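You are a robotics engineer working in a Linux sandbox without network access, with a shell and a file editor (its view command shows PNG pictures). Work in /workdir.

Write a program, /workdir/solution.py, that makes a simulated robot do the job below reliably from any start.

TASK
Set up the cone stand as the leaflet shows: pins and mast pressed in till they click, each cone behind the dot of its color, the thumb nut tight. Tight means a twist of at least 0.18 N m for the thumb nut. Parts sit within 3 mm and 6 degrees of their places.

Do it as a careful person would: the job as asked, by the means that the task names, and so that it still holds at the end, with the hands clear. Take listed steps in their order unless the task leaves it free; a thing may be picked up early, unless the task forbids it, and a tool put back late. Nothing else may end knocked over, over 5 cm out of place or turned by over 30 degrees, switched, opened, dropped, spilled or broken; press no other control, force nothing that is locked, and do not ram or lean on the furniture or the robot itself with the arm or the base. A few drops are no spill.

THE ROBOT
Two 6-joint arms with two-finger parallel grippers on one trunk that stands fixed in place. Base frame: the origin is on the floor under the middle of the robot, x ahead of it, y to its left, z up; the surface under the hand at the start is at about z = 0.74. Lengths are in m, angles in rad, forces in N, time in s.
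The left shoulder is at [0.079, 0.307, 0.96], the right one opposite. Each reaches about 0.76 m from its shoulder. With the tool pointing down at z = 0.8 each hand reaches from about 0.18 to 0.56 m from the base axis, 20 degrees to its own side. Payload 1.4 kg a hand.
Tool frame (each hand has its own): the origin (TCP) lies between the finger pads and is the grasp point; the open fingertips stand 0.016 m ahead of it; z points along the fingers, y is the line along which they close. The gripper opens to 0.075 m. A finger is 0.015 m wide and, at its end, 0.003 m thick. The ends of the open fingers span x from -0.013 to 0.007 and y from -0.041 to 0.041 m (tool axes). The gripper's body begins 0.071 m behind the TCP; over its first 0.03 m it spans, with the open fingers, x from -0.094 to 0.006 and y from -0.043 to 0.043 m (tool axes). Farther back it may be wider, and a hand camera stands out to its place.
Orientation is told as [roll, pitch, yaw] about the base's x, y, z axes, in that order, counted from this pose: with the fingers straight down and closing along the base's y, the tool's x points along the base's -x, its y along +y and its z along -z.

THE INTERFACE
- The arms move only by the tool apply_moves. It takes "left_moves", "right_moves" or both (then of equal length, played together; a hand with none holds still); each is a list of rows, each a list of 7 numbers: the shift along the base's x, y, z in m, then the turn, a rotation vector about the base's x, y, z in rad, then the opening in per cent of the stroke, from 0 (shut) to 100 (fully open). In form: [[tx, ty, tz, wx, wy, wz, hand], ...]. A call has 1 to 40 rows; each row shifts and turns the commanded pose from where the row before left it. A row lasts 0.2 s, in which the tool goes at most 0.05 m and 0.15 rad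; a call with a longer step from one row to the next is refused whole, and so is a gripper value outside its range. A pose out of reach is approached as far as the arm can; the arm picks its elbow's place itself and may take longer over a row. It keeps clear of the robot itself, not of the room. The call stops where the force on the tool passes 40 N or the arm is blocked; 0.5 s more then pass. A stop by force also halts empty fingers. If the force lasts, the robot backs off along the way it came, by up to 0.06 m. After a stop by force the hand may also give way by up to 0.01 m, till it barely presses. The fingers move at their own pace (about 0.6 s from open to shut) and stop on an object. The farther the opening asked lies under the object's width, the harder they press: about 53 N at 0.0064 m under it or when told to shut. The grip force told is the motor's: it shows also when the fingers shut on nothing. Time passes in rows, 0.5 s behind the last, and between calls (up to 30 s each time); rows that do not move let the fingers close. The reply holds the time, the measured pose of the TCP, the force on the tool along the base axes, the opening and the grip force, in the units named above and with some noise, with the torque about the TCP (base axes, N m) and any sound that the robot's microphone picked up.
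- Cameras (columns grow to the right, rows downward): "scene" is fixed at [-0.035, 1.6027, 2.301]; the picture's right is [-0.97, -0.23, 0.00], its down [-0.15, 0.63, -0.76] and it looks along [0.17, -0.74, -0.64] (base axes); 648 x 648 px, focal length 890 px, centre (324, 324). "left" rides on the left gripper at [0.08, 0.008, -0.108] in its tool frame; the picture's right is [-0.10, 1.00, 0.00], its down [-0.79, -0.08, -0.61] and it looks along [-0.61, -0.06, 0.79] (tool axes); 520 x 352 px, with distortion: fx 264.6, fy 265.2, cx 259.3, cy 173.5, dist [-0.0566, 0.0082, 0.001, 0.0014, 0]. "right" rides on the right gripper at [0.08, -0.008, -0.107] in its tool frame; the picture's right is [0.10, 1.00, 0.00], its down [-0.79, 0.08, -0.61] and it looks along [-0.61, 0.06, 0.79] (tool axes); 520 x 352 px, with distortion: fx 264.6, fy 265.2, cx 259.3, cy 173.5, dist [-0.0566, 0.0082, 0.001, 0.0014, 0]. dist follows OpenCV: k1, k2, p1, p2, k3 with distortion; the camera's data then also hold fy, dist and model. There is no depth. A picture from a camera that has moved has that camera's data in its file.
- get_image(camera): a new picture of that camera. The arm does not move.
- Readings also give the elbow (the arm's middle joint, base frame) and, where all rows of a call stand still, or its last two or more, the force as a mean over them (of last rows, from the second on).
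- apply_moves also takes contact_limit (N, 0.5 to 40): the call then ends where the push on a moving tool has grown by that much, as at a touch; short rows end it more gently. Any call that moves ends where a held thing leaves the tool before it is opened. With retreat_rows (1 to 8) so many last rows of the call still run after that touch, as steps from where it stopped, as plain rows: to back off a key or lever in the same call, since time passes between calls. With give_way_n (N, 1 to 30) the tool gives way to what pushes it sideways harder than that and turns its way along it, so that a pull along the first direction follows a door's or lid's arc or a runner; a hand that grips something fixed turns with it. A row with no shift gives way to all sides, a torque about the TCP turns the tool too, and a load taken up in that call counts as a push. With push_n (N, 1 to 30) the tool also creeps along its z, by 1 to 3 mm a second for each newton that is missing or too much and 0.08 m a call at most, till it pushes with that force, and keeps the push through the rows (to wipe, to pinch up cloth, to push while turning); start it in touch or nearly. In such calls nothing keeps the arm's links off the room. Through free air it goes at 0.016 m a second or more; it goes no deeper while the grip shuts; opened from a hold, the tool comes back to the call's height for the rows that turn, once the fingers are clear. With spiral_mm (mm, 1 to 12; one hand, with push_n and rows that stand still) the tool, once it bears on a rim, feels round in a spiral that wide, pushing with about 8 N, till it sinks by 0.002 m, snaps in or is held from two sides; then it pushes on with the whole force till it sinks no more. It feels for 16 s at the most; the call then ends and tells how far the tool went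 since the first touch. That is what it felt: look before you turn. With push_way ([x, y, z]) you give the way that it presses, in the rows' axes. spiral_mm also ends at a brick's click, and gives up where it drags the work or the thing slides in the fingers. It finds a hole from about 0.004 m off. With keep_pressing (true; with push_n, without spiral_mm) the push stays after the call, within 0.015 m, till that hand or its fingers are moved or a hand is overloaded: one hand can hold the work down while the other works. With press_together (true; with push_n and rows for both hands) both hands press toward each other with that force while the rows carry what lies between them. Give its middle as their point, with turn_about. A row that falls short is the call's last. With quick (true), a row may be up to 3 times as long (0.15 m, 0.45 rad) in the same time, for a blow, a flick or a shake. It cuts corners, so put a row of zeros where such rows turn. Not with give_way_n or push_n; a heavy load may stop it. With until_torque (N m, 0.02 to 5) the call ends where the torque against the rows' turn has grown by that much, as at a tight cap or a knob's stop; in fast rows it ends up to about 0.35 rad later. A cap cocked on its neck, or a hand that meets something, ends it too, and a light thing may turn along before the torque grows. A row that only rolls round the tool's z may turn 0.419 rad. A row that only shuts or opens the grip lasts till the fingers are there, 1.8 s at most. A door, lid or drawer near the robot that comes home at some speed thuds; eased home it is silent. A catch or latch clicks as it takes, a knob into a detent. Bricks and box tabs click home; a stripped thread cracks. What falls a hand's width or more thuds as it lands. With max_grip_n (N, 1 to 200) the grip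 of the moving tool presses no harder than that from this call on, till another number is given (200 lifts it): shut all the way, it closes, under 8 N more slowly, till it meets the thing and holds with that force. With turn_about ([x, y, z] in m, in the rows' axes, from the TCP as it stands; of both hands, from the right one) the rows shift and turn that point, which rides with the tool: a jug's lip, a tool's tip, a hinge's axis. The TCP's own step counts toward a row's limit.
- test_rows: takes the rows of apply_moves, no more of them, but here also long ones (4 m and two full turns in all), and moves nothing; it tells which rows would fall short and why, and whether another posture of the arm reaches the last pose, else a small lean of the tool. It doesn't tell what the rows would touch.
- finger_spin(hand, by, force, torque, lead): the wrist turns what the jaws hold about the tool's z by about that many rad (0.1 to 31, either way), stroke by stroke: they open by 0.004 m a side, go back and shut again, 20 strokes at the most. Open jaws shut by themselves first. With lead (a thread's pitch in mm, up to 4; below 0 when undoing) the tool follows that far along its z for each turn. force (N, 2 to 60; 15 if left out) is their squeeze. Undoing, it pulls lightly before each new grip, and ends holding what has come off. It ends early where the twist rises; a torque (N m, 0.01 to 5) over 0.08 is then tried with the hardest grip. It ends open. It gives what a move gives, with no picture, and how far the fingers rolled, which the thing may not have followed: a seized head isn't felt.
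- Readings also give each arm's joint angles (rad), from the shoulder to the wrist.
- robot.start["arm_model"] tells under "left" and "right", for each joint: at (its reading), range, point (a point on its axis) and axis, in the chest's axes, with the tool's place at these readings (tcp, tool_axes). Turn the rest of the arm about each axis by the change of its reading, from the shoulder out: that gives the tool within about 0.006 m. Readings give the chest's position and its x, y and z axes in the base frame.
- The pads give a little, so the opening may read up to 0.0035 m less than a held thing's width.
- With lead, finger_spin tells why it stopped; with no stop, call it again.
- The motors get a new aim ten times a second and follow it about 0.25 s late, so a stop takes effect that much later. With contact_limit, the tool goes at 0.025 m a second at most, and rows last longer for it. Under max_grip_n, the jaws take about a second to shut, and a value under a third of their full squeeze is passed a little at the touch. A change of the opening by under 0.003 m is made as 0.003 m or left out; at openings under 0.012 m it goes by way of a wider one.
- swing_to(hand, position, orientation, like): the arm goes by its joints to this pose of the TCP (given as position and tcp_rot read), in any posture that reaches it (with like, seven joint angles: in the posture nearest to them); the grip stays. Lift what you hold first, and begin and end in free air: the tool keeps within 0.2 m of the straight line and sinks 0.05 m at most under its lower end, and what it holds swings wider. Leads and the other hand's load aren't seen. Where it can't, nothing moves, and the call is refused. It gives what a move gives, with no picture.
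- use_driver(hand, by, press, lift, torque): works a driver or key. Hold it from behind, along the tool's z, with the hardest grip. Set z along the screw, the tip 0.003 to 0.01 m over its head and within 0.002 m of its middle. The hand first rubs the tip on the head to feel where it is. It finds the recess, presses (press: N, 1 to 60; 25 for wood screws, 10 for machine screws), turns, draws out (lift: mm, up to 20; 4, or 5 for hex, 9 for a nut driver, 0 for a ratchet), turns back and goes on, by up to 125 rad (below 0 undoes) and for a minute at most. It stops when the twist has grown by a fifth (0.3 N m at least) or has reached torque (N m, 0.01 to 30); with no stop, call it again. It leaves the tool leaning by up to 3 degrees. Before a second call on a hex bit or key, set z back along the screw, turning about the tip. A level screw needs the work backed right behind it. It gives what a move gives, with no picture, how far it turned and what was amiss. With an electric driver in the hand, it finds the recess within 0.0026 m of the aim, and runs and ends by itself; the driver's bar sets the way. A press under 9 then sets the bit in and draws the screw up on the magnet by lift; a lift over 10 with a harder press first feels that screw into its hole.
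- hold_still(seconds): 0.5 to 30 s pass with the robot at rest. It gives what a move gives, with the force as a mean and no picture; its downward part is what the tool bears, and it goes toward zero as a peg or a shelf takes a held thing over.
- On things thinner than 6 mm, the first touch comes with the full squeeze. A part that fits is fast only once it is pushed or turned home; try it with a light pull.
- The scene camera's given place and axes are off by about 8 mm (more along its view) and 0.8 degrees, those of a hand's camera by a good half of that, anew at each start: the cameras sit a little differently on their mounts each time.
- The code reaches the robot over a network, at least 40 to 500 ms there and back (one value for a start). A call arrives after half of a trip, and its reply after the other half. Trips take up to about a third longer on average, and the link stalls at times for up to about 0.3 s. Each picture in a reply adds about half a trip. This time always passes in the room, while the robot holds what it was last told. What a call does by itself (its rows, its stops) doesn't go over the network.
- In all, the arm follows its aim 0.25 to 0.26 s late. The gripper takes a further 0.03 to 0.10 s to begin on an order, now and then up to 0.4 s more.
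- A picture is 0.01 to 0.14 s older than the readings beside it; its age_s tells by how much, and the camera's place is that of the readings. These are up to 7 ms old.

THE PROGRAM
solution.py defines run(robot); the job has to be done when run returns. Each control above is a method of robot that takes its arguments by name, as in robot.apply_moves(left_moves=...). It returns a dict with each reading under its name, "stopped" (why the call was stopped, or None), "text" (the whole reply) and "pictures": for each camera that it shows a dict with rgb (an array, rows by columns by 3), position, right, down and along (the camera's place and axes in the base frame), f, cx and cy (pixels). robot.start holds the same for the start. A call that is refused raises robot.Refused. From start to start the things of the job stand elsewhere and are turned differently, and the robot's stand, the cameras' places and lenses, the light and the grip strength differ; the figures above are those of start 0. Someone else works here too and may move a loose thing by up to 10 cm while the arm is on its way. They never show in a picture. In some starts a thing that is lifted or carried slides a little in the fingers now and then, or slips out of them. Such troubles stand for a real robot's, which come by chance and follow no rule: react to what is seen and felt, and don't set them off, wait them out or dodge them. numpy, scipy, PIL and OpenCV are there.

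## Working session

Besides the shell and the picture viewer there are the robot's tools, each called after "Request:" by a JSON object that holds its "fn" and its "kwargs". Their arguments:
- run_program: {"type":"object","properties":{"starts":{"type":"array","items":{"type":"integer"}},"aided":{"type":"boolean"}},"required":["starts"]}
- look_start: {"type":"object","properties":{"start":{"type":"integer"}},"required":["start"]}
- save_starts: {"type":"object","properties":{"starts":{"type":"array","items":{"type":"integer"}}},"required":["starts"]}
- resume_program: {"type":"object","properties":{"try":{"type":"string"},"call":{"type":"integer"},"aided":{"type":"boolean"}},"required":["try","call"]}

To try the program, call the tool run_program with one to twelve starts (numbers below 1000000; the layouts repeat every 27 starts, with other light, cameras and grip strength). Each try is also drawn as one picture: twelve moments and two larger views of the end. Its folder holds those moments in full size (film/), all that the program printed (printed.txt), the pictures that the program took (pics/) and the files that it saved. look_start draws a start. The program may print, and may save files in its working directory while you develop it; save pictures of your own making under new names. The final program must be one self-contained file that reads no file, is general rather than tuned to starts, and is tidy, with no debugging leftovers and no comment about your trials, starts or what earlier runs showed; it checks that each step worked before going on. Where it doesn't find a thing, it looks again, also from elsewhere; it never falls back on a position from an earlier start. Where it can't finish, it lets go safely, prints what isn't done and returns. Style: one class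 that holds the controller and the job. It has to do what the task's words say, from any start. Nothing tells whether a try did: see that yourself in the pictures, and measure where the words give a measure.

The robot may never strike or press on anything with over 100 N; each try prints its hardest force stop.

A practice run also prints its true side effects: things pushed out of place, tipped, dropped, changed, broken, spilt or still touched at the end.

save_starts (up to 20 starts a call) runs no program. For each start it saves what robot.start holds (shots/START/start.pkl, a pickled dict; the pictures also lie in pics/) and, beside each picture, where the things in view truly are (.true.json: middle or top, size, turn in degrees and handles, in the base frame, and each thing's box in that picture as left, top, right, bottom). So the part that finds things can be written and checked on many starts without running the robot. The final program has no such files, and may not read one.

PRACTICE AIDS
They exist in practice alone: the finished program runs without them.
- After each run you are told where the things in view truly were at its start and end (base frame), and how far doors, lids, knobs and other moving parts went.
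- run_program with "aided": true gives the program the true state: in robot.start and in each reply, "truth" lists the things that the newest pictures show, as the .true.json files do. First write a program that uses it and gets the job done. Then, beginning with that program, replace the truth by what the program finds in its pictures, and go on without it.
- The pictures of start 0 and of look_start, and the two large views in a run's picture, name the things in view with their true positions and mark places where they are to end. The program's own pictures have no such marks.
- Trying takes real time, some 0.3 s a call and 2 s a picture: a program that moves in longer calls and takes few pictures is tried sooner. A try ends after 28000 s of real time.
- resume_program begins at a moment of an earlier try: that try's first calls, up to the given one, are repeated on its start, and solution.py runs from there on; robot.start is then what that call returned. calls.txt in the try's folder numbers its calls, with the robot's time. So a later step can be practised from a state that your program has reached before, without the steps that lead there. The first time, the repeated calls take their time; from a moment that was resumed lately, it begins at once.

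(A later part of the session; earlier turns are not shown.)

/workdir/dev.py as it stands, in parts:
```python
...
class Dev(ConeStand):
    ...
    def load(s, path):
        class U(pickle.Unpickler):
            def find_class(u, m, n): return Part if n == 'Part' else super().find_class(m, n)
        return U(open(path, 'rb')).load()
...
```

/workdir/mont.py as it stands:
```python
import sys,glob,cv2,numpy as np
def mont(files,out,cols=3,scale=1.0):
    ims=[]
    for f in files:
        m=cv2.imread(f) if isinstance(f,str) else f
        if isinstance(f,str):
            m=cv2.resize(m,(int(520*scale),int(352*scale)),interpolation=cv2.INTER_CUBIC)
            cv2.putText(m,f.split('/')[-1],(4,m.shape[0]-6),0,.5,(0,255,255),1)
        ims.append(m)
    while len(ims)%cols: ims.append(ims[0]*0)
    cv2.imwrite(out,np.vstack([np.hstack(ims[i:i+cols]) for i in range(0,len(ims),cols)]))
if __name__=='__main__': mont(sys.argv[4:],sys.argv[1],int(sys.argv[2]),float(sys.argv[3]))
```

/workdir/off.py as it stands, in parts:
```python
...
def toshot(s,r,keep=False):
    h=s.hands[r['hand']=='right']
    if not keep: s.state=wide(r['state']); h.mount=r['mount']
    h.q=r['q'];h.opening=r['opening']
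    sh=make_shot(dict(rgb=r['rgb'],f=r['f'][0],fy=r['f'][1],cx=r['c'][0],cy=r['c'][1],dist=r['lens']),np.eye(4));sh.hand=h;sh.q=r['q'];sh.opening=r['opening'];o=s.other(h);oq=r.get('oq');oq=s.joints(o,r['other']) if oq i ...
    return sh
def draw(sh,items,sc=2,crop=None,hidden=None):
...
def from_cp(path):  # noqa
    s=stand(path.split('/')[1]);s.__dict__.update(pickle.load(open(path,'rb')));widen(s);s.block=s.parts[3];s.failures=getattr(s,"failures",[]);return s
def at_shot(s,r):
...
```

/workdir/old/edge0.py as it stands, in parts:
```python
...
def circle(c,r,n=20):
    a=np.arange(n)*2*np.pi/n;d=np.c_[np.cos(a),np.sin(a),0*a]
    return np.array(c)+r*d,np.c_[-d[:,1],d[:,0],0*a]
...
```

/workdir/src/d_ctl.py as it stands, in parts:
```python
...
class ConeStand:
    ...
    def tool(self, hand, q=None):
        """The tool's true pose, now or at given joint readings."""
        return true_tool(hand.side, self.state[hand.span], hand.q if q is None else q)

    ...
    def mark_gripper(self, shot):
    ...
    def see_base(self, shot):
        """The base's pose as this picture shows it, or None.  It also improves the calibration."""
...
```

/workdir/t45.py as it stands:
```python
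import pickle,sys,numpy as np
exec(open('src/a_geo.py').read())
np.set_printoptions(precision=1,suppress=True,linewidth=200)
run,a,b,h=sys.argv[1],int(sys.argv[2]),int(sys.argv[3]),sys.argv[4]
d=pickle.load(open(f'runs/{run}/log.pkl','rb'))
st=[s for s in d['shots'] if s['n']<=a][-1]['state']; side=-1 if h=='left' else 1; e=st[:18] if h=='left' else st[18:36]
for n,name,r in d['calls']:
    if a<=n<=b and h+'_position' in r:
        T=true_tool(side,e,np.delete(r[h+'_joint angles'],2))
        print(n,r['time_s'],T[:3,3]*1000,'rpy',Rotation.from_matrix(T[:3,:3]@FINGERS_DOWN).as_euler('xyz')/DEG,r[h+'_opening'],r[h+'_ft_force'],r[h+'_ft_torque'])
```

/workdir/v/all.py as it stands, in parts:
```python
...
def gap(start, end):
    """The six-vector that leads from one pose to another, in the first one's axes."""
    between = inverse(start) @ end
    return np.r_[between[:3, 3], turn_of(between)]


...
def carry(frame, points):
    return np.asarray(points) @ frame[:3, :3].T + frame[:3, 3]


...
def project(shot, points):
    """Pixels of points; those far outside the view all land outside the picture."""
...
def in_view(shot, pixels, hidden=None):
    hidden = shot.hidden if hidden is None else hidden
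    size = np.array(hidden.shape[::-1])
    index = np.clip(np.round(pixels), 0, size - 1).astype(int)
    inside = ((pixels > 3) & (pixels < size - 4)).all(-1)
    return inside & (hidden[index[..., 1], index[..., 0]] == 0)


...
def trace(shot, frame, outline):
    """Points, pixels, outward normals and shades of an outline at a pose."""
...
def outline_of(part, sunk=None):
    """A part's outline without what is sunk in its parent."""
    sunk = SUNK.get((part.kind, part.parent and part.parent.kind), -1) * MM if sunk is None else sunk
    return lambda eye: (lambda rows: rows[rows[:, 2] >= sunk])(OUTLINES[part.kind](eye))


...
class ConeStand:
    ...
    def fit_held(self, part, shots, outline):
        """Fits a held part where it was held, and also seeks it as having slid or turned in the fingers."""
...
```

```bash
cd /workdir; cat src/c_parts.py
```

```text
# ------------------------------------------------------------------------------------ parts
# A part's frame lies in the middle of its underside, with z up; the bar runs along its y.

# The stacked convex pieces of each kind: half x, half y, lower and upper radius, low, high (mm).
SHAPES = {'pin': [(0, 0, 4, 4, 0, 12), (0, 0, 6, 6, 12, 79), (0, 0, 6, 4, 79, 82)],
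          'mast': [(6, 6, 0, 0, 0, 169), (0, 0, 2.8, 2.8, 169, 190)],
          'holder': [(0, 0, 26.5, 26.5, 0, 3.7), (0, 0, 21.2, 17.6, 3.7, 30)],
          'cone': [(0, 0, 27.3, 20.4, 9, 75), (0, 0, 14.3, 14.3, 75, 86)],
          'bar': [(11, 122, 0, 0, 0, 16)],
          'nut': [(0, 0, 11.8, 11.8, 0, 15)],
          'rack': [(15, 115, 0, 0, 0, 16)],
          'block': [(20, 20, 0, 0, 0, 30)],
          'base': [(66, 146, 0, 0, 0, 21)],
          'socket': [(15, 15, 0, 0, 0, 24)]}
# Circles on a kind's top: y, radius (mm) and shade.
RINGS = {'pin': [(0, 4, -1)], 'holder': [(0, 6.7, 1)], 'cone': [(0, 11.9, 1)], 'nut': [(0, 3.5, 1), (0, 11.85, 0)],
         'bar': [(y, 5, -1) for y in (-108, -36, 36, 108)] + [(0, 3.3, 1)],
         'rack': [(y, 4.4, 1) for y in (-90, -30, 30, 90)]}
SHADES = {'holder': 1, 'nut': 1}
SUNK = {('pin', 'rack'): 11.9, ('pin', 'base'): 11.9, ('mast', 'rack'): 30, ('mast', 'base'): 24}
RACK_SEATS = {'pin': [shift(0, y, 0.004) for y in (0.09, 0.03, -0.03, -0.09)], 'mast': [shift(0.08, 0.03)]}


def piece_corners(half_x, half_y, lower, upper, low, high):
    count = 32 if lower else 4
    angles = (np.arange(count) + 0.5) * 2 * math.pi / count
    out = np.c_[np.cos(angles), np.sin(angles)]
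    return np.vstack([np.c_[np.sign(out) * (half_x, half_y) + radius * out, np.full(count, z)]
                      for radius, z in ((lower, low), (upper, high))]) * MM


def creases(piece, eye, spacing):
    """The edges between a box's top and its sides, where both faces show well from an eye."""
    middle, half = piece.mean(0), np.ptp(piece, axis=0) / 2
    corner, beyond = middle + np.sign(eye - middle) * half, abs(eye - middle) - half
    rows = []
    for along, across in ((0, 1), (1, 0)):
        if min(beyond[2] * half[across], beyond[across] * half[2]) > 0.75 * spacing * norm(corner - eye):
            end = corner - 2 * (corner - middle) * np.eye(3)[along]
            rows.append(line(corner, end, int(norm(np.cross(end - corner, unit(corner + end - 2 * eye))) / spacing)))
    return rows


def silhouette(kind):
    """The outline of a kind as seen from an eye: its rings, and its pieces' rims and creases."""
    pieces = [piece_corners(*piece) for piece in SHAPES[kind]]
    if kind == 'nut':    # it is wider between its chamfers
        pieces = [np.vstack(pieces + [piece_corners(0, 0, 12.6, 12.6, 1.2, 13.8)])]
    top = SHAPES[kind][-1][-1] * MM

    def outline(eye):
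        ahead = unit(UP * top / 2 - eye)
        across = unit(np.cross(ahead, (0.123, 0.456, 0.789)))
        spacing = norm(UP * top / 2 - eye) / 130

        def flat(points):
            return (points - eye) @ np.c_[np.cross(ahead, across), across] / np.maximum(
                (points - eye) @ ahead, 1e-3)[:, None]

        rims = [piece[cv2.convexHull(np.float32(100 * flat(piece)), returnPoints=False)[:, 0]]
                for piece in pieces]
        rings = [(np.array([0, y * MM, top]), radius * MM, shade) for y, radius, shade in RINGS.get(kind, ())
                 if eye[2] - top > 0.15 * norm(eye)]
        rows = [arc(centre, radius, int(5 * radius / spacing) + 1, shade) for centre, radius, shade in rings]
        rows += [row for piece in pieces if len(piece) == 8 for row in creases(piece, eye, spacing)]
        for rim in rims:
            edges = np.roll(rim, -1, 0) - rim
            lengths = norm(np.cross(edges, unit(rim - eye)))
            ends = np.cumsum(lengths)
            at = np.arange(spacing / 2, ends[-1], spacing)
            index = np.searchsorted(ends, at)
            points = rim[index] + edges[index] * (1 - (ends[index] - at) / lengths[index])[:, None]
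            free = np.minimum(ends[index] - at, at - ends[index] + lengths[index]) > (
                0.5 * spacing * (len(rim) < 9))
            for centre, radius, _ in rings:
                free &= norm(points - centre) > 1.05 * radius
            for other in rims:
                if other is not rim:
                    walls = unit(np.cross(other - eye, np.roll(other, -1, 0) - eye))
                    free &= ((points - eye) @ walls.T).max(1) > 0.4 * spacing
            rows.append(np.c_[points, unit(edges[index]), np.full(len(at), SHADES.get(kind, 0))][free])
        return np.vstack(rows)

    return outline


def filling(kind):
    """Balls (x, y, z, radius) that fill a kind."""
    balls = []
    for half_x, half_y, radius, _, low, high in SHAPES[kind]:
        size = min(half_x + radius, (high - low) / 2, 12)
        inner = piece_corners(max(half_x - size, 0), 0, max(radius - size, 1e-3), 0, 0, 0)[:32:4] / MM
        balls += [(x, y + along, z, size) for x, y, _ in np.unique(inner.round(1) + 0.0, axis=0)
                  for along in np.linspace(-1, 1, 1 + half_y // 10) * max(half_y - size, 0)
                  for z in np.linspace(low + size, high - size, max(1, int((high - low) / size / 1.5)))]
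    return np.array(balls) * MM


OUTLINES = {kind: silhouette(kind) for kind in SHAPES}
HULLS = {kind: np.vstack([piece_corners(*piece) for piece in SHAPES[kind]]) for kind in SHAPES}
BALLS = {kind: filling(kind) for kind in SHAPES}


class Part:
    """A thing of the job.  It lies loose, sits in a parent or is held by a hand."""

    def __init__(self, kind, colour=None, parent=None, seat=None):
        self.kind, self.colour, self.done = kind, colour, False
        self.frame, self.last = None, (0.4, 0.0, TABLE)    # no frame: it is lost
        self.parent, self.seat = parent, seat              # seat: its pose in the parent's frame
        self.place, self.moves, self.refits = None, 0, 0   # place: the one that it has gone into
        self.hand, self.grip = None, None                  # grip: its pose in the tool's frame
        self.hold, self.doubt = None, None                 # the grip without the arm's error, its covariance


def outline_of(part, sunk=None):
    """A part's outline without what is sunk in its parent."""
    sunk = SUNK.get((part.kind, part.parent and part.parent.kind), -1) * MM if sunk is None else sunk
    return lambda eye: (lambda rows: rows[rows[:, 2] >= sunk])(OUTLINES[part.kind](eye))


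def balls_at(frame, balls):
    return np.c_[carry(frame, balls[:, :3]), balls[:, 3]]


def blocks_of(part):
    if tilt_of(part.frame) > 40 * DEG:
        return [block(shift(x, y), 0, 0, radius, z - radius, z + radius)
                for x, y, z, radius in balls_at(part.frame, BALLS[part.kind])]
    blocks = []
    for half_x, half_y, radius, _, low, high in np.array(SHAPES[part.kind]) * MM:
        middle = part.frame @ shift(z=(low + high) / 2)
        rise = (high - low) / 2 + abs(middle[2, :2]) @ (half_x + radius, half_y + radius)
        blocks.append(block(middle, half_x, half_y, radius, middle[2, 3] - rise, middle[2, 3] + rise))
    return blocks


# ---------------------------------------------------------------------------------- finding

# Against the base's cream: log of red and of blue over green, tolerance, least and most green.
TINTS = {'dark': (-0.04, 0.12, 0.2, 0.0, 0.42), 'wood': (0.27, -0.12, 0.18, 0.1, 0.62),
         'teal': (-0.75, 0.1, 0.35, 0.2, 1.2), 'yellow': (0.24, -1.15, 0.55, 0.2, 1.0),
         'green': (-0.67, -0.44, 0.33, 0.15, 0.9), 'red': (1.15, 0.1, 0.6, 0.05, 0.6),
         'blue': (-0.58, 0.6, 0.33, 0.1, 0.7)}
# For each kind: its tint, and the height, half x, half y and radius of its middle section (mm).
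SECTIONS = {'holder': ('dark', 14, 0, 0, 20), 'nut': ('dark', 11, 0, 0, 11), 'cone': (None, 35, 0, 0, 22),
            'bar': ('teal', 15, 9, 120, 0), 'rack': ('wood', 16, 13, 113, 0)}
TRAY_HALF, CELL = 0.13, 0.004
CELLS = np.stack(np.meshgrid(np.arange(0.1, 0.86, CELL), np.arange(-0.76, 0.76, CELL), indexing='ij'), -1)


def tint_mask(shot, tint):
    red, blue, tolerance, least, most = TINTS[tint]
    r, g, b = np.moveaxis((shot.smooth + 1) / shot.hand.cream, 2, 0)
    near = np.hypot(np.log(r / g) - red, np.log(b / g) - blue) < tolerance
    return np.float32(near & (g > least) & (g < most))


def best_patches(layer, half_x, half_y, radius, yaws, count):
    """Poses on the table, best first, where a map of the cells shows a rounded rectangle."""
    size = int((math.hypot(half_x, half_y) + radius) / CELL) + 6
    x, y = np.mgrid[-size:size + 1, -size:size + 1] * CELL
    scores = []
    for yaw in yaws:
        out = np.hypot(np.maximum(abs(x * math.cos(yaw) + y * math.sin(yaw)) - half_x, 0),
                       np.maximum(abs(y * math.cos(yaw) - x * math.sin(yaw)) - half_y, 0)) - radius
        inside, around = out <= 0, (out > 2 * CELL) & (out < 5 * CELL)
        scores.append(cv2.filter2D(np.float32(layer), -1, inside / inside.sum() - 0.6 * around / around.sum()))
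    best, frames = np.max(scores, 0), []
    while len(frames) < count and best.max() > 0.25:
        i, j = np.unravel_index(best.argmax(), best.shape)
        frames.append(shift(*CELLS[i, j], TABLE + 4 * MM) @ spin(yaws[np.argmax([s[i, j] for s in scores])]))
        best[norm(CELLS - CELLS[i, j]) < 1.5 * (half_x + radius)] = 0
    return frames


def likely_places(views, kind, tint, count):
    """Upright poses, best first, where the views agree on a patch of the tint of the kind's size."""
    height, half_x, half_y, radius = np.array(SECTIONS[kind][1:]) * MM
    points = np.dstack([CELLS, np.full(CELLS.shape[:2], TABLE + height)])
    votes, sights = 0, 0
    for shot, hidden in views:
        pixels = project(shot, points)
        weight = in_view(shot, pixels, hidden) / norm(points - place_of(shot.camera)) ** 2
        votes, sights = votes + weight * sample(tint_mask(shot, tint), pixels), sights + weight
    return best_patches(votes / (sights + 0.3), half_x, half_y, radius, np.arange(-90, 90, 4 if half_y else 180) * DEG, count)


def sight_of(shot, hidden, outline, frame):
    """How well an outline at a pose shows in a shot: its visible points times their share."""
    if carry(inverse(shot.camera), place_of(frame))[2] < 0.02:
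        return 0.0
    seen = in_view(shot, trace(shot, frame, outline)[1], hidden)
    return seen.sum() * seen.mean()


def match(view, outline, frame, offsets, doubt):
    """Fits an outline in a view, starting at the best of the shifted poses."""
    start = best_shift([view], [frame], outline, offsets)
    return fit_outline(view, outline, start, doubt, (5, 4, 3, 2, 2))


def fuse(fits):
    """One pose from fits in several shots, whose cameras are each a little off."""
    fits = sorted(fits, key=lambda fit: -fit.share)
    best, information, pull = fits[0], 0, 0
    for fit in fits:
        if fit.share > 0.7 * best.share and norm(gap(best.frame, fit.frame)[:3]) < 0.02:
            lever = transport(inverse(fit.frame) @ fit.shot.camera)
            weight = np.linalg.inv(4 * fit.doubt + lever @ spread(*[0.002] * 3, *[0.01] * 3) @ lever.T)
            information, pull = information + weight, pull + weight @ gap(best.frame, fit.frame)
    return Record(frame=best.frame @ nudge(np.linalg.solve(information, pull)),
                  share=np.mean([fit.share for fit in fits[:2]]))


def ground_colours(views):
    """The ground's brightness and warmth in each cell, as logarithms."""
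    points = np.dstack([CELLS, np.full(CELLS.shape[:2], TRAY)])
    layers = []
    for shot, hidden in views:
        pixels = project(shot, points)
        red, green, blue = np.moveaxis(np.log((sample(shot.smooth, pixels) + 1) / shot.hand.cream), 2, 0)
        layers.append(np.ma.array([green, red - blue], mask=[~in_view(shot, pixels, hidden)] * 2))
    middle = np.ma.median(np.ma.stack(layers), 0)
    nearest = tuple(distance_transform_edt(np.ma.getmaskarray(middle[0]), return_indices=True)[1])
    return np.dstack([cv2.medianBlur(np.float32(layer.data[nearest]), 5) for layer in middle])


def ground_map(colours, base):
    """The trays' poses and, for each cell, whether it is bare table and whether it is in a tray."""
    around = carry(base, frame_lines(0 * UP, 0.095, 0.16, (20, 10))[:, :3])
    light, warmth = np.moveaxis(colours - np.median(on_map(colours, around), 0), 2, 0)
    trays = best_patches(warmth < -0.18, TRAY_HALF, TRAY_HALF, 0, np.arange(-30, 31) * DEG, 2)
    points = np.dstack([CELLS, np.zeros(CELLS.shape[:2])])
    out = np.min([np.ones(light.shape)] + [abs(carry(inverse(tray), points)[..., :2]).max(-1) - TRAY_HALF
                                           for tray in trays], 0)
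    alike, steps = np.exp(-(light / 0.4) ** 2 - (warmth / 0.1) ** 2), []
    for slope in np.linspace(-0.2, 0.2, 41):
        depth = CELLS[..., 0] + slope * CELLS[..., 1]
        for edge in np.arange(0.13, base[0, 3] - 0.04, CELL):
            band = (abs(depth - edge) < 4 * CELL) & (abs(CELLS[..., 1]) < 0.5) & (out > 0.01)
            steps.append(((alike[band] - 0.4) @ np.sign(depth[band] - edge), slope, edge))
    _, slope, edge = max(steps)
    bare = (abs(warmth) < 0.075) & (CELLS[..., 0] + slope * CELLS[..., 1] > edge) & (out > 0.008)
    return trays, bare, out < 0


def rim_blocks(tray):
    return [block(tray @ spin(k * math.pi / 2) @ shift(TRAY_HALF + 2 * MM), 2 * MM, TRAY_HALF, 0, TABLE, RIM)
            for k in range(4)]


def on_map(layer, points):
    index = np.clip(np.round((points[:, :2] - CELLS[0, 0]) / CELL), 0, np.array(layer.shape[:2]) - 1).astype(int)
    return layer[index[:, 0], index[:, 1]]


def clutter_blocks(known, behind):
    """Blocks along the rims of whatever hides the ground behind a line, such as the leaflet."""
    unknown = cv2.morphologyEx(np.uint8(~known), cv2.MORPH_OPEN, np.ones((9, 9), np.uint8))
    inner = cv2.erode(unknown, np.ones((7, 7), np.uint8))
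    rim = (inner > cv2.erode(inner, np.ones((13, 13), np.uint8))) & (CELLS[..., 0] > behind)
    return [block(shift(x, y), 0, 0, 0.02, TABLE, TABLE + 0.17) for x, y in CELLS[::6, ::6][rim[::6, ::6]]
            if math.hypot(x - 0.06, abs(y) - 0.3) < 0.8]


# ----------------------------------------------------------------------------------- grasps

def grip_spec(height, ahead, width, wide, lift, force, weight, leans, azimuths=range(0, 360, 15), turns=None):
    """How a kind is held.

    The pads' middle lies at a height on it and ahead of the TCP; the fingers open wide, close to
    its width and lift it (all in mm).  The first of the leans is the best.  The hand may face along
    the azimuths in its frame, and it fits its place at the turns (all in degrees).
    """
    return Record(height=height * MM, ahead=ahead * MM, width=width * MM, wide=wide * MM, lift=lift * MM,
                  force=force, weight=weight, leans=leans, azimuths=azimuths, turns=turns or azimuths)


GRIPS = {'pin': grip_spec(62, 0, 11.5, 38, 24, 60, 0.1, (25, 18, 32, 38, 44, 50)),
         'holder': grip_spec(27, 0, 39, 54, 25, 30, 0.15, (12, 3, 20, 28, 35, 41, 46)),
         'cone': grip_spec(66, 0, 45, 66, 25, 20, 0.3, (15, 5, 23, 30, 36, 42, 48)),
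         'mast': grip_spec(140, 0, 11.5, 38, 44, 60, 0.55, (18, 10, 25, 31, 37, 43, 49), range(0, 360, 90)),
         'bar': grip_spec(12, 9, 22, 36, 30, 40, 0.3, (15, 5, 23, 30, 35, 40, 44), (90, 270), (0, 180)),
         'nut': grip_spec(11.5, 9, 25, 42, 30, 28, 0.05, (20, 12, 26, 32, 38, 44)),
         'socket': grip_spec(17, 4, 30, 56, 0, 50, 0.0, (20, 10, 28, 35, 41, 47), (0,))}
# Further grips, good only for fetching a part from where it is hard to reach: the lean (degrees), and how
# far past the part's middle the pads lie (mm).
FETCHING = {'holder': [(41, -9), (46, -9), (50, -9), (54, -9)], 'cone': [(54, 0), (54, -9), (62, -9)],
            'bar': [(-8, 0), *itertools.product((-8, 5, 20, 35), (-90, -45, 45, 90))], 'nut': [(48, 0)]}
HOVER = 0.012
# Where a part is tried, one after the other, against where it should fit: x, y and yaw on a widening spiral.
PECKS = [np.array([0.6 * MM * k ** 0.5 * math.cos(2.4 * k), 0.6 * MM * k ** 0.5 * math.sin(2.4 * k),
                   2.5 * DEG * math.sin(1.1 * k)]) for k in (0, 0, *range(19))]


def plain_grip(part, lean, past=0):
    """An upright part's pose in the frame of a tool that holds it with a lean (degrees), past its middle (mm)."""
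    spec = GRIPS[part.kind]
    return inverse(spin(spec.azimuths[0] * DEG) @ hand_pose((past * MM, 0, spec.height), 0, lean * DEG)
                   @ shift(z=-spec.ahead))


def between_pads(part, grip):
    """A part's pose in the tool's frame after the closing pads have squared and centred it."""
    height = shift(z=GRIPS[part.kind].height)
    point, up = carry(grip, place_of(height)) * (1, 0, 1), unit(grip[:3, 2] * (1, 0, 1))
    across = unit(np.cross(up, grip[:3, 0]))
    if SHAPES[part.kind][0][0]:
        across = max((0, 1, 0), (0, -1, 0), np.cross(up, (0, 1, 0)), np.cross(up, (0, -1, 0)), key=across.dot)
    return pose(point, np.c_[np.cross(across, up), across, up]) @ inverse(height)


def new_place(kind, parent, seat, entry=0, free=0, deep=0, lookouts=0, slack=3, colour=None):
    """Where a part goes: a seat in its parent's frame, or in the robot's for no parent.

    Counted from its seat up, the part first meets its counterpart at entry, stops sliding freely at
    free, and is safely in below deep.  The other hand watches from so many lookouts while it is
    lined up to within the slack (all in mm).
    """
    return Record(kind=kind, parent=parent, seat=seat, entry=entry * MM, free=free * MM, deep=deep * MM,
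                  lookouts=lookouts, slack=slack * MM, colour=colour)


def place_frame(place):
    return place.seat if place.parent is None else place.parent.frame @ place.seat
```

```bash
cd /workdir; sed -n '255,285p;322,345p' runs/031_start29/log.txt | cut -c1-170; python3 t45.py 031_start29 290 296 left;python3 t45.py 031_start29 290 296 right
```

```text
[279 t529]   softness 4.8
[280 t533]    >> heard: snap
[280 t533]   press 15 w0.0 aim 0.0 at [ 1.5 -1.3  1.8] rot [-0.2 -0.5  0.2] F [ 5.7 -2.1  4. ]
[284 t536] confirm pin [1.0, 0.81] [0.  0.  0.2 0.4 1.2 0. ]
[284 t536]   placed True ERR [-0.2 -0.3  0. ] tilt 0.0/2
[284 t536] checkpoint 05_holder call 284 cpu 97
[284 t536] GRASP holder  left az 180 lean 12 follow 1 roll 0 past 0 ease 0.94 [463.4 537.  744.7] yaw -87.4 tilt 4.8
[288 t552]   fit sight holder 1.00 d [ 1.7 -1.9 -1.3] z 743.4 tilt 10.1
[290 t555]   fit sight holder 0.98 d [-0.4  0.9 -0.9] z 742.5 tilt 10.5
[292 t557]   fit sight holder 0.97 d [ 1.3  2.2 -0.5] z 742.0 tilt 10.7
[295 t561] TROUBLE RuntimeError('the fingers did not close on the holder') ['fit_next:2304', 'take:1921', 'hold:1913', 'grasp:2453', 'grasp:1907']
[295 t561] recover
[304 t576] GRASP holder  left az 90 lean 12 follow 1 roll 0 past 0 ease 0.97 [388.1 403.3 745.5] yaw -89.8 tilt 1.3
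[307 t586]   fit sight holder 0.65 d [ 0.3  0.6 -0.3] z 745.2 tilt 1.4
[309 t588]   fit sight holder 0.68 d [ 1.8 -1.   0.5] z 745.7 tilt 1.6
[311 t590]   fit sight holder 0.70 d [ 1.  -0.7 -0.5] z 745.3 tilt 2.9
[314 t595]   shut 40.3
[316 t597]    wide [0.68] [0.56] [-0.1 -0.3 -5.7 -9.8  1.4 -0.5]
[316 t597] measure holder [0.68] marks 0/0 grip [0.1 0.1 1.5 1.3 0.6 0.4]
[316 t597] DELIVER holder base [419.4  27.2 761. ] yaw 6.0 tilt 0.0
[316 t597]   lookouts [array([-214.5, -195.2,  134.8])] 1.01
[316 t597]   lookouts [array([-336.5,  -73.5,  160.1])] 0.99
[316 t597]   lookouts [array([  11.7, -289.8,  134.8])] 0.99
[317 t604]   lookouts [array([-214.5, -195.2,  134.8])] 1.01
[320 t608]    wide [0.92, 0.73] [0.87, 0.76] [-0.   0.1  0.1  0.6  0.3  0. ]
[320 t608] measure holder [0.92, 0.73] marks 620/678 grip [-0.6 -1.3  1.8  1.7 -0.4  0.3]
[320 t608]     at [ -3.1   1.1 107.8] ERR [ 0.2 -0.3 -0.2] tilt 2.4/2
[321 t612]     stroke [-0.8 -1.1 -2.4 -0.5  0.1  0.1] sag [  4.4   0.9 -14.1   8.1   7.1   3.5] lag [ 3.7 15.3 13.  12.2  6.5  4.7]
[322 t614]     stroke [-0.8  0.2 -2.   0.1  0.1  0.2] sag [  5.    0.3 -17.   12.2   6.2   2.5] lag [ 3.5 15.2 12.4 11.4  6.7  4.9]
[324 t614]    wide [0.94, 0.75] [0.92, 0.69] [-0.  -0.3 -0.3 -0.6 -0.1  0.3]
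[324 t614] measure holder [0.94, 0.75] marks 609/667 grip [ 1.1 -0.3  0.5  1.4  0.6 -0.1]
[364 t677] measure holder [0.97, 0.71] marks 421/519 grip [-0.1  2.3  0.6 -0.3 -0.8 -0.3]
[364 t677]     at [ 0.4 -0.3 -0.3] ERR [-0.  -0.3 -0.3] tilt 0.8/0
[368 t682] confirm holder [0.73, 0.92] [ 0.4 -0.3 -0.4  0.   0.7  0.1]
[368 t682]   placed True ERR [-0.6 -0.1  0. ] tilt 0.0/0
[368 t682] checkpoint 07_holder call 368 cpu 120
[368 t682] GRASP holder  left az 165 lean 12 follow 1 roll 0 past 0 ease 0.97 [465.9 538.2 742. ] yaw -87.1 tilt 10.7
[373 t700]   fit sight holder 0.96 d [ 0.8 -1.2  1.3] z 743.3 tilt 9.2
[375 t702]   fit sight holder 0.93 d [ 0.4  0.8 -1.9] z 741.4 tilt 9.6
[377 t704]   fit sight holder 0.93 d [ 0.6  1.  -0.3] z 741.0 tilt 10.0
[380 t708] TROUBLE RuntimeError('the fingers did not close on the holder') ['fit_next:2304', 'take:1921', 'hold:1913', 'grasp:2453', 'grasp:1907']
[380 t708] recover
[389 t723] GRASP holder  left az 195 lean 12 follow 1 roll 0 past 0 ease 0.83 [467.7 538.7 741. ] yaw -88.3 tilt 10.0
[392 t734]   fit sight holder 0.99 d [-2.1 -2.5  2.2] z 743.2 tilt 10.0
[394 t736]   fit sight holder 0.96 d [ 0.4  1.7 -0.7] z 742.5 tilt 10.1
[396 t738]   fit sight holder 0.90 d [-0.3  2.3 -0.3] z 742.2 tilt 10.6
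[399 t742]   shut 38.9
[401 t744] measure holder [0.95] marks 0/0 grip [ 0.2  0.1  0.1  0.  -0.3  0.4]
[401 t744] DELIVER holder base [412.3  98.4 761. ] yaw 6.1 tilt 0.0
[401 t744]   lookouts [array([-302.6, -164.4,  160.1])] 0.94
[401 t744]   lookouts [array([  42.9, -286.8,  134.8])] 0.94
[401 t744]   lookouts [array([  -7.5, -289.9,  134.8])] 0.97
[403 t758]   lookouts [array([-302.6, -164.4,  160.1])] 0.94
[406 t763] measure holder [0.92, 0.94] marks 507/586 grip [ 1.7 -0.6  2.2  0.2  0.8  0.4]
[406 t763]     at [ -2.3   4.7 105.8] ERR [-0.2 -0.3 -0.2] tilt 1.0/1
291 556.7 [465.4 540.9 769.4] rpy [ 2.1 -1.7 92.8] 0.0536 [2.3, 1.1, 2.8] [-0.05, 0.15, 0.02]
293 558.3 [468.4 544.4 768.3] rpy [ 1.7 -1.4 92.7] 0.0536 [5.0, 2.1, -0.4] [-0.03, 0.15, 0.08]
294 559.5 [463.5 541.1 764.9] rpy [ 2.4 -1.  92.7] 0.0536 [5.2, 4.2, -1.6] [-0.06, 0.01, 0.05]
295 561.2 [463.9 541.5 764.8] rpy [ 2.2 -1.1 92.4] 0.0472 [3.6, 2.4, 0.0] [0.01, 0.01, 0.03]
296 562.3 [463.9 541.5 764.8] rpy [ 2.2 -1.1 92.4] 0.0472 [3.8, 2.5, -0.5] [-0.03, 0.01, 0.01]
291 556.7 [ 240.2 -452.1 1030.8] rpy [ -0.3 -20.3 -34.1] 0.0749 [1.1, 0.2, -1.8] [-0.12, -0.03, -0.08]
293 558.3 [ 240.2 -452.1 1030.8] rpy [ -0.3 -20.3 -34.1] 0.0749 [1.0, -0.1, -1.8] [-0.11, -0.01, -0.05]
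294 559.5 [ 240.2 -452.1 1030.8] rpy [ -0.3 -20.3 -34.1] 0.0749 [0.6, 0.7, -2.7] [-0.1, 0.0, -0.07]
295 561.2 [ 240.4 -452.2 1031.1] rpy [ -0.3 -20.3 -34.1] 0.0749 [1.7, 0.5, -1.2] [-0.08, -0.03, -0.04]
296 562.3 [ 240.4 -452.2 1031.1] rpy [ -0.3 -20.3 -34.1] 0.0749 [0.7, -0.2, -2.8] [-0.08, -0.01, -0.05]
```

```bash
cd /workdir; sed -n '518,600p' runs/031_start59/log.txt | cut -c1-150 | grep -v "stroke"; cat vw.py; cat t40.py
```

```text
[565 t1186]   placed False ERR [ 0.5 -2.9  2.7] tilt 0.7/0
[565 t1186] checkpoint 15_bar call 565 cpu 194
[565 t1186] GRASP bar  right az 90 lean 35 follow 1 roll 0 past 0 ease 0.69 [267.3  -7.4 742.7] yaw 0.1 tilt 0.7
[570 t1202]   fit sight bar 0.97 d [-1.3  6.  -2.5] z 740.2 tilt 1.5
[572 t1205]   fit sight bar 0.93 d [ 0.1 -0.3  0.6] z 740.9 tilt 1.0
[574 t1208]   fit sight bar 0.90 d [ 0.2 -0.6 -0.2] z 740.7 tilt 0.9
[575 t1211]   shut 21.6
[577 t1213] measure bar [0.86] marks 55/57 grip [ 1.1 -3.5 -2.2 -0.6  0.1  0.4]
[577 t1213] DELIVER bar mast [458.8 -28.4 923. ] yaw -2.9 tilt 0.0
[578 t1218]   lookouts [array([ -2.7, 290. ,  80.8]), array([-252.5,  142.7,   80.8])] 1.23
[581 t1222] measure bar [0.97, 0.84] marks 24/99 grip [-1.5  5.6  1.8  0.3  3.1 -0.2]
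[581 t1222] TROUBLE RuntimeError('the stand does not show where it was') ['fit_next:2311', 'deliver:2460', 'deliver:1980', 'insert:2030', 'measure:246
[581 t1222] recover
[588 t1241] DELIVER bar mast [459.  -28.5 923. ] yaw -3.0 tilt 0.0
[590 t1251]   lookouts [array([ -2.7, 290. ,  80.8]), array([-252.5,  142.7,   80.8])] 1.23
[593 t1255] measure bar [0.96, 0.84] marks 72/97 grip [-1.5  2.3  2.2  0.1  3.2 -0.2]
[593 t1255]     at [-2.2  3.1 65.9] ERR [ 1.3 -0.1 -1.1] tilt 3.3/0
[600 t1269]    wide [0.84, 0.57, 0.85] [0.84, 0.66, 0.84] [ 0.1  0.3 -0.4 -0.1 -0.6 -0. ]
[600 t1269] measure bar [0.84, 0.57, 0.85] marks 123/171 grip [ 0.2  1.9  0.1  0.  -4.   0.3]
[600 t1269]     at [-0.4  0.6 30.7] ERR [ 2.1 -0.6 -0.3] tilt 3.7/3
[608 t1287]    wide [0.51, 0.77, 0.82] [0.67, 0.35, 0.83] [-0.7  2.3 -1.5 -0.   2.5 -0. ]
[608 t1287] measure bar [0.51, 0.77, 0.82] marks 102/172 grip [ 0.5 -0.6  0.   0.1 -1.   0. ]
[608 t1287]     at [ 0.2 -1.4 30.3] ERR [ 2.  -0.7  0.3] tilt 0.9/1
[614 t1300]    wide [0.78, 0.57, 0.78] [0.36, 0.65, 0.77] [-1.4  0.3 -0.3  0.2  2.9  0.1]
[614 t1300] measure bar [0.78, 0.57, 0.78] marks 72/159 grip [ 0.2  2.2 -0.8 -0.  -0.4 -0.2]
[614 t1300]     at [ 0.1  1.9 29.4] ERR [ 2.   1.6 -0.6] tilt 0.7/2
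[620 t1313]    wide [0.53, 0.4, 0.81] [0.51, 0.47, 0.79] [-0.   0.5 -0.1  0.   0.7  0. ]
[620 t1313] measure bar [0.53, 0.4, 0.81] marks 61/151 grip [-0.7 -0.8 -0.   0.   1.4  0.1]
[620 t1313]     at [-0.5 -1.2 30.7] ERR [ 1.6  0.6 -0.3] tilt 1.6/3
[621 t1317]   press 0 w0.0 aim 22.7 at [ 0.7 -0.1 21.5] rot [ 0.  -0.1 -0.1] F [7.2 2.  1.2]
[622 t1319]   press 0 w0.0 aim 13.5 at [ 1.   0.1 19.4] rot [ 0.4 -0.8 -0.1] F [6.8 2.3 2.4]
[623 t1323]   press scrub 0.0 at [ 0.3  0.8 13.4] rot [ 0.3  0.  -0.2]
[624 t1324]   press 0 w0.0 aim 5.4 at [0.9 1.8 5.3] rot [ 0.2 -0.3  0.1] F [3.9 0.4 4.3]
[625 t1326]   press 0 w0.0 aim -2.7 at [1.5 1.1 4.6] rot [ 0.5 -0.8 -0.1] F [3.9 1.6 7.1]
[626 t1330]   press scrub 0.0 at [ 0.9  1.5 -1.5] rot [ 0.5 -0.3  0. ]
[628 t1330]    wide [0.7, 0.74] [0.68, 0.73] [ 0.4 -1.1 -0.1 -0.  -0.9  0.1]
[628 t1330] measure bar [0.7, 0.74] marks 23/65 grip [ 2.1 -0.9  0.7 -0.3 -1.3 -0. ]
[628 t1330] TROUBLE RuntimeError('the stand does not show where it was') ['fit_next:2311', 'deliver:2460', 'deliver:1980', 'insert:2039', 'measure:246
[628 t1330] recover
[636 t1353] DELIVER bar mast [459.1 -28.5 923. ] yaw -3.0 tilt 0.0
[638 t1363]   lookouts [array([ -2.7, 290. ,  80.8]), array([-252.5,  142.6,   80.8])] 1.22
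[641 t1368] measure bar [0.96, 0.86] marks 19/99 grip [ 0.7 -0.9  0.3 -0.3  0.9 -0.1]
[641 t1368] TROUBLE RuntimeError('the stand does not show where it was') ['fit_next:2311', 'deliver:2460', 'deliver:1980', 'insert:2030', 'measure:246
[641 t1368] recover
[648 t1387] DELIVER bar mast [459.1 -28.4 923. ] yaw -3.0 tilt 0.0
[650 t1398]   lookouts [array([ -2.8, 290. ,  80.8]), array([-252.5,  142.6,   80.8])] 1.22
[653 t1402] measure bar [0.95, 0.83] marks 18/99 grip [ 0.5 -1.4  0.9 -0.2  1.9 -0.1]
[653 t1402] TROUBLE RuntimeError('the stand does not show where it was') ['fit_next:2311', 'deliver:2460', 'deliver:1980', 'insert:2030', 'measure:246
[653 t1402] recover
[660 t1420] DELIVER bar mast [459.1 -28.5 923. ] yaw -3.1 tilt 0.0
[662 t1430]   lookouts [array([ -2.7, 290. ,  80.8]), array([-252.5,  142.6,   80.8])] 1.22
[665 t1435] measure bar [0.97, 0.85] marks 26/98 grip [ 0.2 -0.6 -1.1 -0.1  2.5 -0.2]
[665 t1435] TROUBLE RuntimeError('the stand does not show where it was') ['fit_next:2311', 'deliver:2460', 'deliver:1980', 'insert:2030', 'measure:246
[665 t1435] recover
[672 t1454] DELIVER bar mast [459.2 -28.5 923. ] yaw -3.1 tilt 0.0
[674 t1464]   lookouts [array([ -2.7, 290. ,  80.8]), array([-252.5,  142.6,   80.8])] 1.22
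[677 t1469] measure bar [0.97, 0.83] marks 69/98 grip [ 0.2 -2.2 -0.4 -0.3  2.6 -0.1]
[677 t1469]     at [-2.3  0.5 60.7] ERR [ 1.1 -0.6 -1.3] tilt 2.8/1
[684 t1483]    wide [0.81, 0.74, 0.85] [0.82, 0.73, 0.82] [ 0.1  0.1  0.1 -0.  -0.8  0. ]
[684 t1483] measure bar [0.81, 0.74, 0.85] marks 124/175 grip [ 0.   1.  -0.4 -0.1 -2.9  0.1]
[684 t1483]     at [-0.6  0.8 29.1] ERR [ 1.  -0.4 -0.9] tilt 2.7/2
[685 t1488]   press 0 w0.0 aim 21.1 at [ 1.8  1.5 24.1] rot [ 0.2 -1.   0.1] F [ 2.1  1.5 -0.2]
[686 t1490]   press 0 w0.0 aim 16.1 at [ 2.8  1.3 18.7] rot [ 0.4 -1.   0. ] F [4.3 1.7 5.2]
[687 t1491]   press 0 w0.0 aim 10.7 at [ 2.1  2.4 18.6] rot [ 1.  -1.   0.1] F [4.7 1.7 6.8]
[688 t1495]   press scrub 0.0 at [ 0.9  0.3 13.5] rot [ 0.5 -0.4 -0.2]
[689 t1497]   press 0 w0.0 aim 5.5 at [ 0.9 -0.5  6.1] rot [-0.3 -0.4 -0.1] F [-0.3 -0.9  1.9]
[690 t1498]   press 0 w0.0 aim -1.9 at [1.  1.6 5.1] rot [ 1.1 -0.2  0.1] F [6.  2.4 7.5]
[691 t1503]   press scrub 0.0 at [ 0.8  0.1 -0.4] rot [ 0.3 -0.7  0.1]
[693 t1503]    wide [0.77, 0.78] [0.77, 0.77] [ 0.   0.5  0.1  0.  -0.3  0. ]
from off import *
# vw.py "RUN:[calls] RUN:[calls]" scale radius z cols: held part (red, as believed before the measure) in the shots taken at these calls
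sc=float(sys.argv[2]) if len(sys.argv)>2 else 1;rad=int(sys.argv[3]) if len(sys.argv)>3 else 0;z=float(sys.argv[4])/1000 if len(sys.argv)>4 else 0;ims=[]
for item in sys.argv[1].split():
  run,sel=item.split(':');sel=eval(sel);L=load(run)['shots'];s=from_cp(sorted(glob.glob(f'runs/{run}/cp_*'))[0])
  for r in L:
    if r['n'] not in sel: continue
    sh=at_shot(s,r);items=[];c=carry(s.tool(sh.hand),(0,0,0));hid=None
    for p in s.parts:
        if p.hand:
            items.append((s.tool(p.hand)@p.grip,OUTLINES[p.kind],(0,0,255)));c=carry(items[-1][0],UP*z)
            if p.hand is not sh.hand: p.frame=items[-1][0];hid=s.masked(sh,p)
        elif p.frame is not None and carry(inverse(sh.camera),place_of(p.frame))[2]>.03 and p.kind in r['tag']:
            items.append((p.frame,outline_of(p),(0,255,0)))
            if rad and not any(q.hand for q in s.parts): c=carry(p.frame,UP*z)
    if os.environ.get('MASK'):
        hid=sh.hidden if hid is None else hid;e=(hid>0)&~(cv2.erode(hid,np.ones((3,3),np.uint8))>0);sh.rgb[e]=sh.rgb[e]//2+(127,127,0)
    m=draw(sh,items,sc,(*project(sh,c),rad) if rad else None,hid);cv2.putText(m,f"{run[9:]}:{r['n']} {r['hand']} {r['tag']}",(4,16),0,.5,(0,255,255),1);ims.append(m)
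mont(ims,'v/a.png',int(sys.argv[5]) if len(sys.argv)>5 else 3)
from off import *
run,sel=sys.argv[1],eval(sys.argv[2]);L=load(run)['shots'];s=from_cp(sorted(glob.glob(f'runs/{run}/cp_*'))[-1])
R=[r for r in L if r['n'] in sel];sh0=at_shot(s,R[-1]);part=next(p for p in s.parts if p.hand)
shots=[toshot(s,r,True) for r in R]
for sh in shots: sh.hand.cream=sh.rec['cream'];b=s.see_base(sh);print('base',None if b is None else gap(s.base.frame,b)*((1000,)*3+(57,)*3))
for sh in shots: s.mark_gripper(sh)
part.frame=s.tool(part.hand)@part.grip
fit=s.fit_held(part,shots,outline_of(part,-1));pl=s.free_places(part.kind) or [p for p in s.places if p.kind==part.kind]
print(fit.shares,min((gap(place_frame(p),fit.frame)[:3]*1000 for p in pl),key=norm),[(m.hits,m.count) for m in fit.marks])
ims=[]
for sh in shots[:-1]:
    items=[(m.frame,m.outline,(0,255,0)) for m in fit.marks if m.shot is sh];c=carry(fit.frame,(0,0,0))
    m=[m for m in fit.marks if m.shot is sh][0];items.append((m.frame@inverse(s.base.frame)@fit.frame,OUTLINES[part.kind],(0,0,255)))
    ims.append(draw(sh,items,5,(*project(sh,c),75),m.hidden))
mont(ims,'v/a.png',2)
```

```bash
cd /workdir; sed -n '505,518p' runs/031_start59/log.txt | cut -c1-150; cat > t46.py <<'EOF'
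from off import *
run,sel=sys.argv[1],eval(sys.argv[2]);L=load(run)['shots'];s=from_cp(sorted(glob.glob(f'runs/{run}/cp_*'))[-1])
R=[r for r in L if r['n'] in sel];sh0=at_shot(s,R[-1]);part=next(p for p in s.parts if p.hand)
shots=[toshot(s,r,True) for r in R]
for sh in shots: sh.hand.cream=sh.rec['cream'];b=s.see_base(sh);print('base',None if b is None else gap(s.base.frame,b)*((1000,)*3+(57,)*3))
for sh in shots: s.mark_gripper(sh)
part.frame=s.tool(part.hand)@part.grip
fit=s.fit_held(part,shots,outline_of(part,-1))
print(fit.shares,[(m.hits,m.count) for m in fit.marks])
ims=[]
for sh in shots:
    ms=[m for m in fit.marks if m.shot is sh]
    m=cv2.resize(sh.rgb[...,::-1].copy(),None,fx=2,fy=2,interpolation=cv2.INTER_CUBIC)
    for k in ms:
        _,px,_,_=trace(sh,k.frame,k.outline)
        for p,v in zip(px,in_view(sh,px,k.hidden)):
            if v: cv2.circle(m,tuple(np.int32((p+.5)*2)),1,(0,255,0),-1)
    ims.append(m)
mont(ims,'v/a.png',1)
EOF
python3 t46.py 031_start59 "(640,641)"
```

```text
[550 t1163]   fit sight bar 0.94 d [0.6 0.2 1.3] z 751.3 tilt 4.4
[552 t1165]   fit sight bar 0.89 d [ 0.8  0.7 -0.5] z 750.8 tilt 0.4
[554 t1170]   shut 21.6
[556 t1172] measure bar [0.88] marks 0/0 grip [-0.   0.1  0.7 -0.6  0.1  0. ]
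[557 t1174] DELIVER bar None [268.  -4. 740.] yaw 0.0 tilt 0.0
[558 t1177]   lookouts [] inf
[559 t1177] measure bar [0.85] marks 78/80 grip [-0.4  1.6 -4.   0.3  0.7 -0.1]
[559 t1177]     at [ 0.4  0.3 33.7] ERR [ 0.6 -1.2 -0.3] tilt 0.2/0
[560 t1180]     stroke [-2.2  0.6 -0.3  0.3  0.3 -0.1] sag [ -1.8  -9.5   9.2 -10.5  -2.4  -0.5] lag [ 3.9 12.6  6.8  8.1  9.1  6. ]
[561 t1180] measure bar [0.9] marks 65/67 grip [ 0.5  0.9  0.4  0.4 -0.7 -0. ]
[561 t1180]     at [-1.7  1.5  3.1] ERR [ 1.4 -1.1 -0.9] tilt 0.8/1
[562 t1182]   press 0 w0.0 aim -3.0 at [-0.2 -1.4 -0.5] rot [-0.1 -0.2 -0. ] F [-0.7 -0.3  3. ]
[565 t1186]   fit confirm bar 0.97 d [-0.7 -3.4  2.7] z 742.7 tilt 0.7
[565 t1186]   placed False ERR [ 0.5 -2.9  2.7] tilt 0.7/0
base None
base None
[0.9632352941176471, 0.8571428571428571] [(19, 99)]
```

View /workdir/v/a.png

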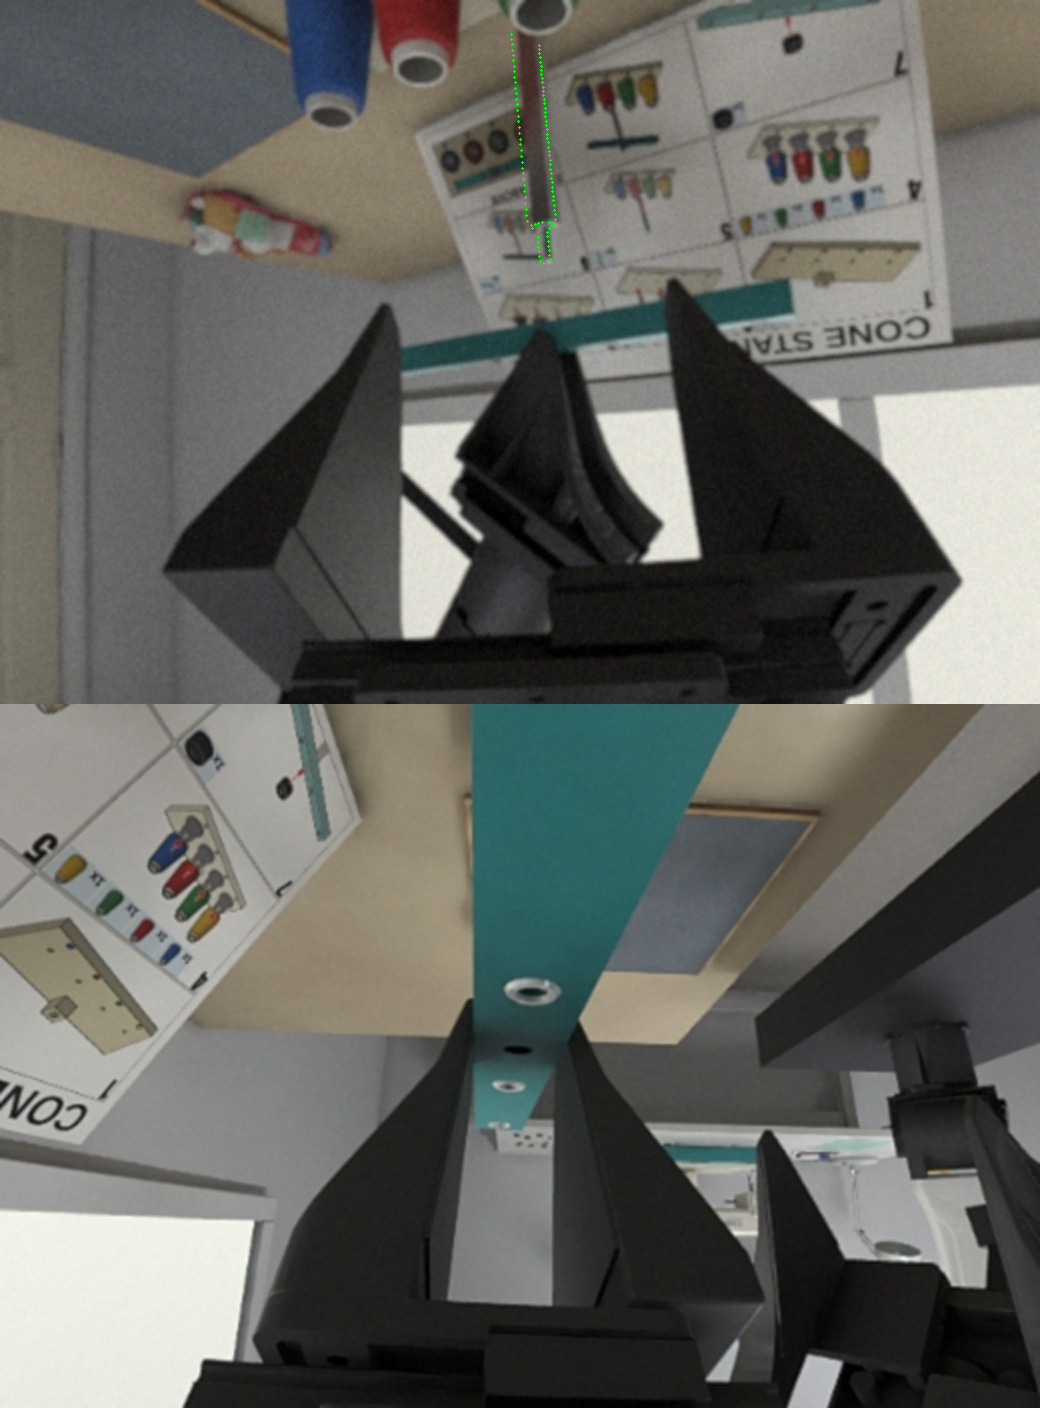

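```bash
cd /workdir; cat > t47.py <<'EOF'
from off import *
run=sys.argv[1];L=load(run)['shots'];s=from_cp(sorted(glob.glob(f'runs/{run}/cp_*'))[-1]);ims=[]
for n in eval(sys.argv[2]):
    r=[r for r in L if r['n']==n][0];sh=at_shot(s,r);c=project(sh,carry(s.mast.frame,(0,0,.14)))
    a=draw(sh,[],5,(*c,60));b=draw(sh,[(s.mast.frame,outline_of(s.mast),(0,255,0))],5,(*c,60));ims+=[np.hstack([a[:,150:450],b[:,150:450]])]
mont(ims,'v/a.png',2)
EOF
python3 t47.py 031_start59 "(640,592,596,598)"; grep -n "mast" runs/031_start59/log.txt | tail -12 | cut -c1-150
```

```text
473:[515 t1092] DELIVER mast base [459.2 -28.  761. ] yaw -2.9 tilt 0.0
476:[519 t1102] measure mast [1.0, 0.78] marks 122/138 grip [-1.4  0.7  1.6 -0.  -0.4 -0.3]
482:[526 t1114] measure mast [0.98, 0.93, 0.8] marks 169/199 grip [-1.2 -1.5  1.3 -0.4  0.4 -0.4]
489:[534 t1130] measure mast [0.91, 0.98, 0.61] marks 165/196 grip [-0.5 -0.4 -1.6 -0.   0.  -0.4]
497:[540 t1143] measure mast [0.96, 0.6] marks 122/149 grip [ 1.3 -1.5 -0.1  0.2 -0.5 -0.5]
500:[544 t1148] confirm mast [0.67, 0.96] [-0.1 -0.4  1.3 -0.1 -0.2  2.3]
526:[577 t1213] DELIVER bar mast [458.8 -28.4 923. ] yaw -2.9 tilt 0.0
531:[588 t1241] DELIVER bar mast [459.  -28.5 923. ] yaw -3.0 tilt 0.0
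568:[636 t1353] DELIVER bar mast [459.1 -28.5 923. ] yaw -3.0 tilt 0.0
573:[648 t1387] DELIVER bar mast [459.1 -28.4 923. ] yaw -3.0 tilt 0.0
578:[660 t1420] DELIVER bar mast [459.1 -28.5 923. ] yaw -3.1 tilt 0.0
583:[672 t1454] DELIVER bar mast [459.2 -28.5 923. ] yaw -3.1 tilt 0.0Traceback (most recent call last):
  File "/workdir/t47.py", line 4, in <module>
    r=[r for r in L if r['n']==n][0];sh=at_shot(s,r);c=project(sh,carry(s.mast.frame,(0,0,.14)))
      ~~~~~~~~~~~~~~~~~~~~~~~~~~~^^^
IndexError: list index out of range
```

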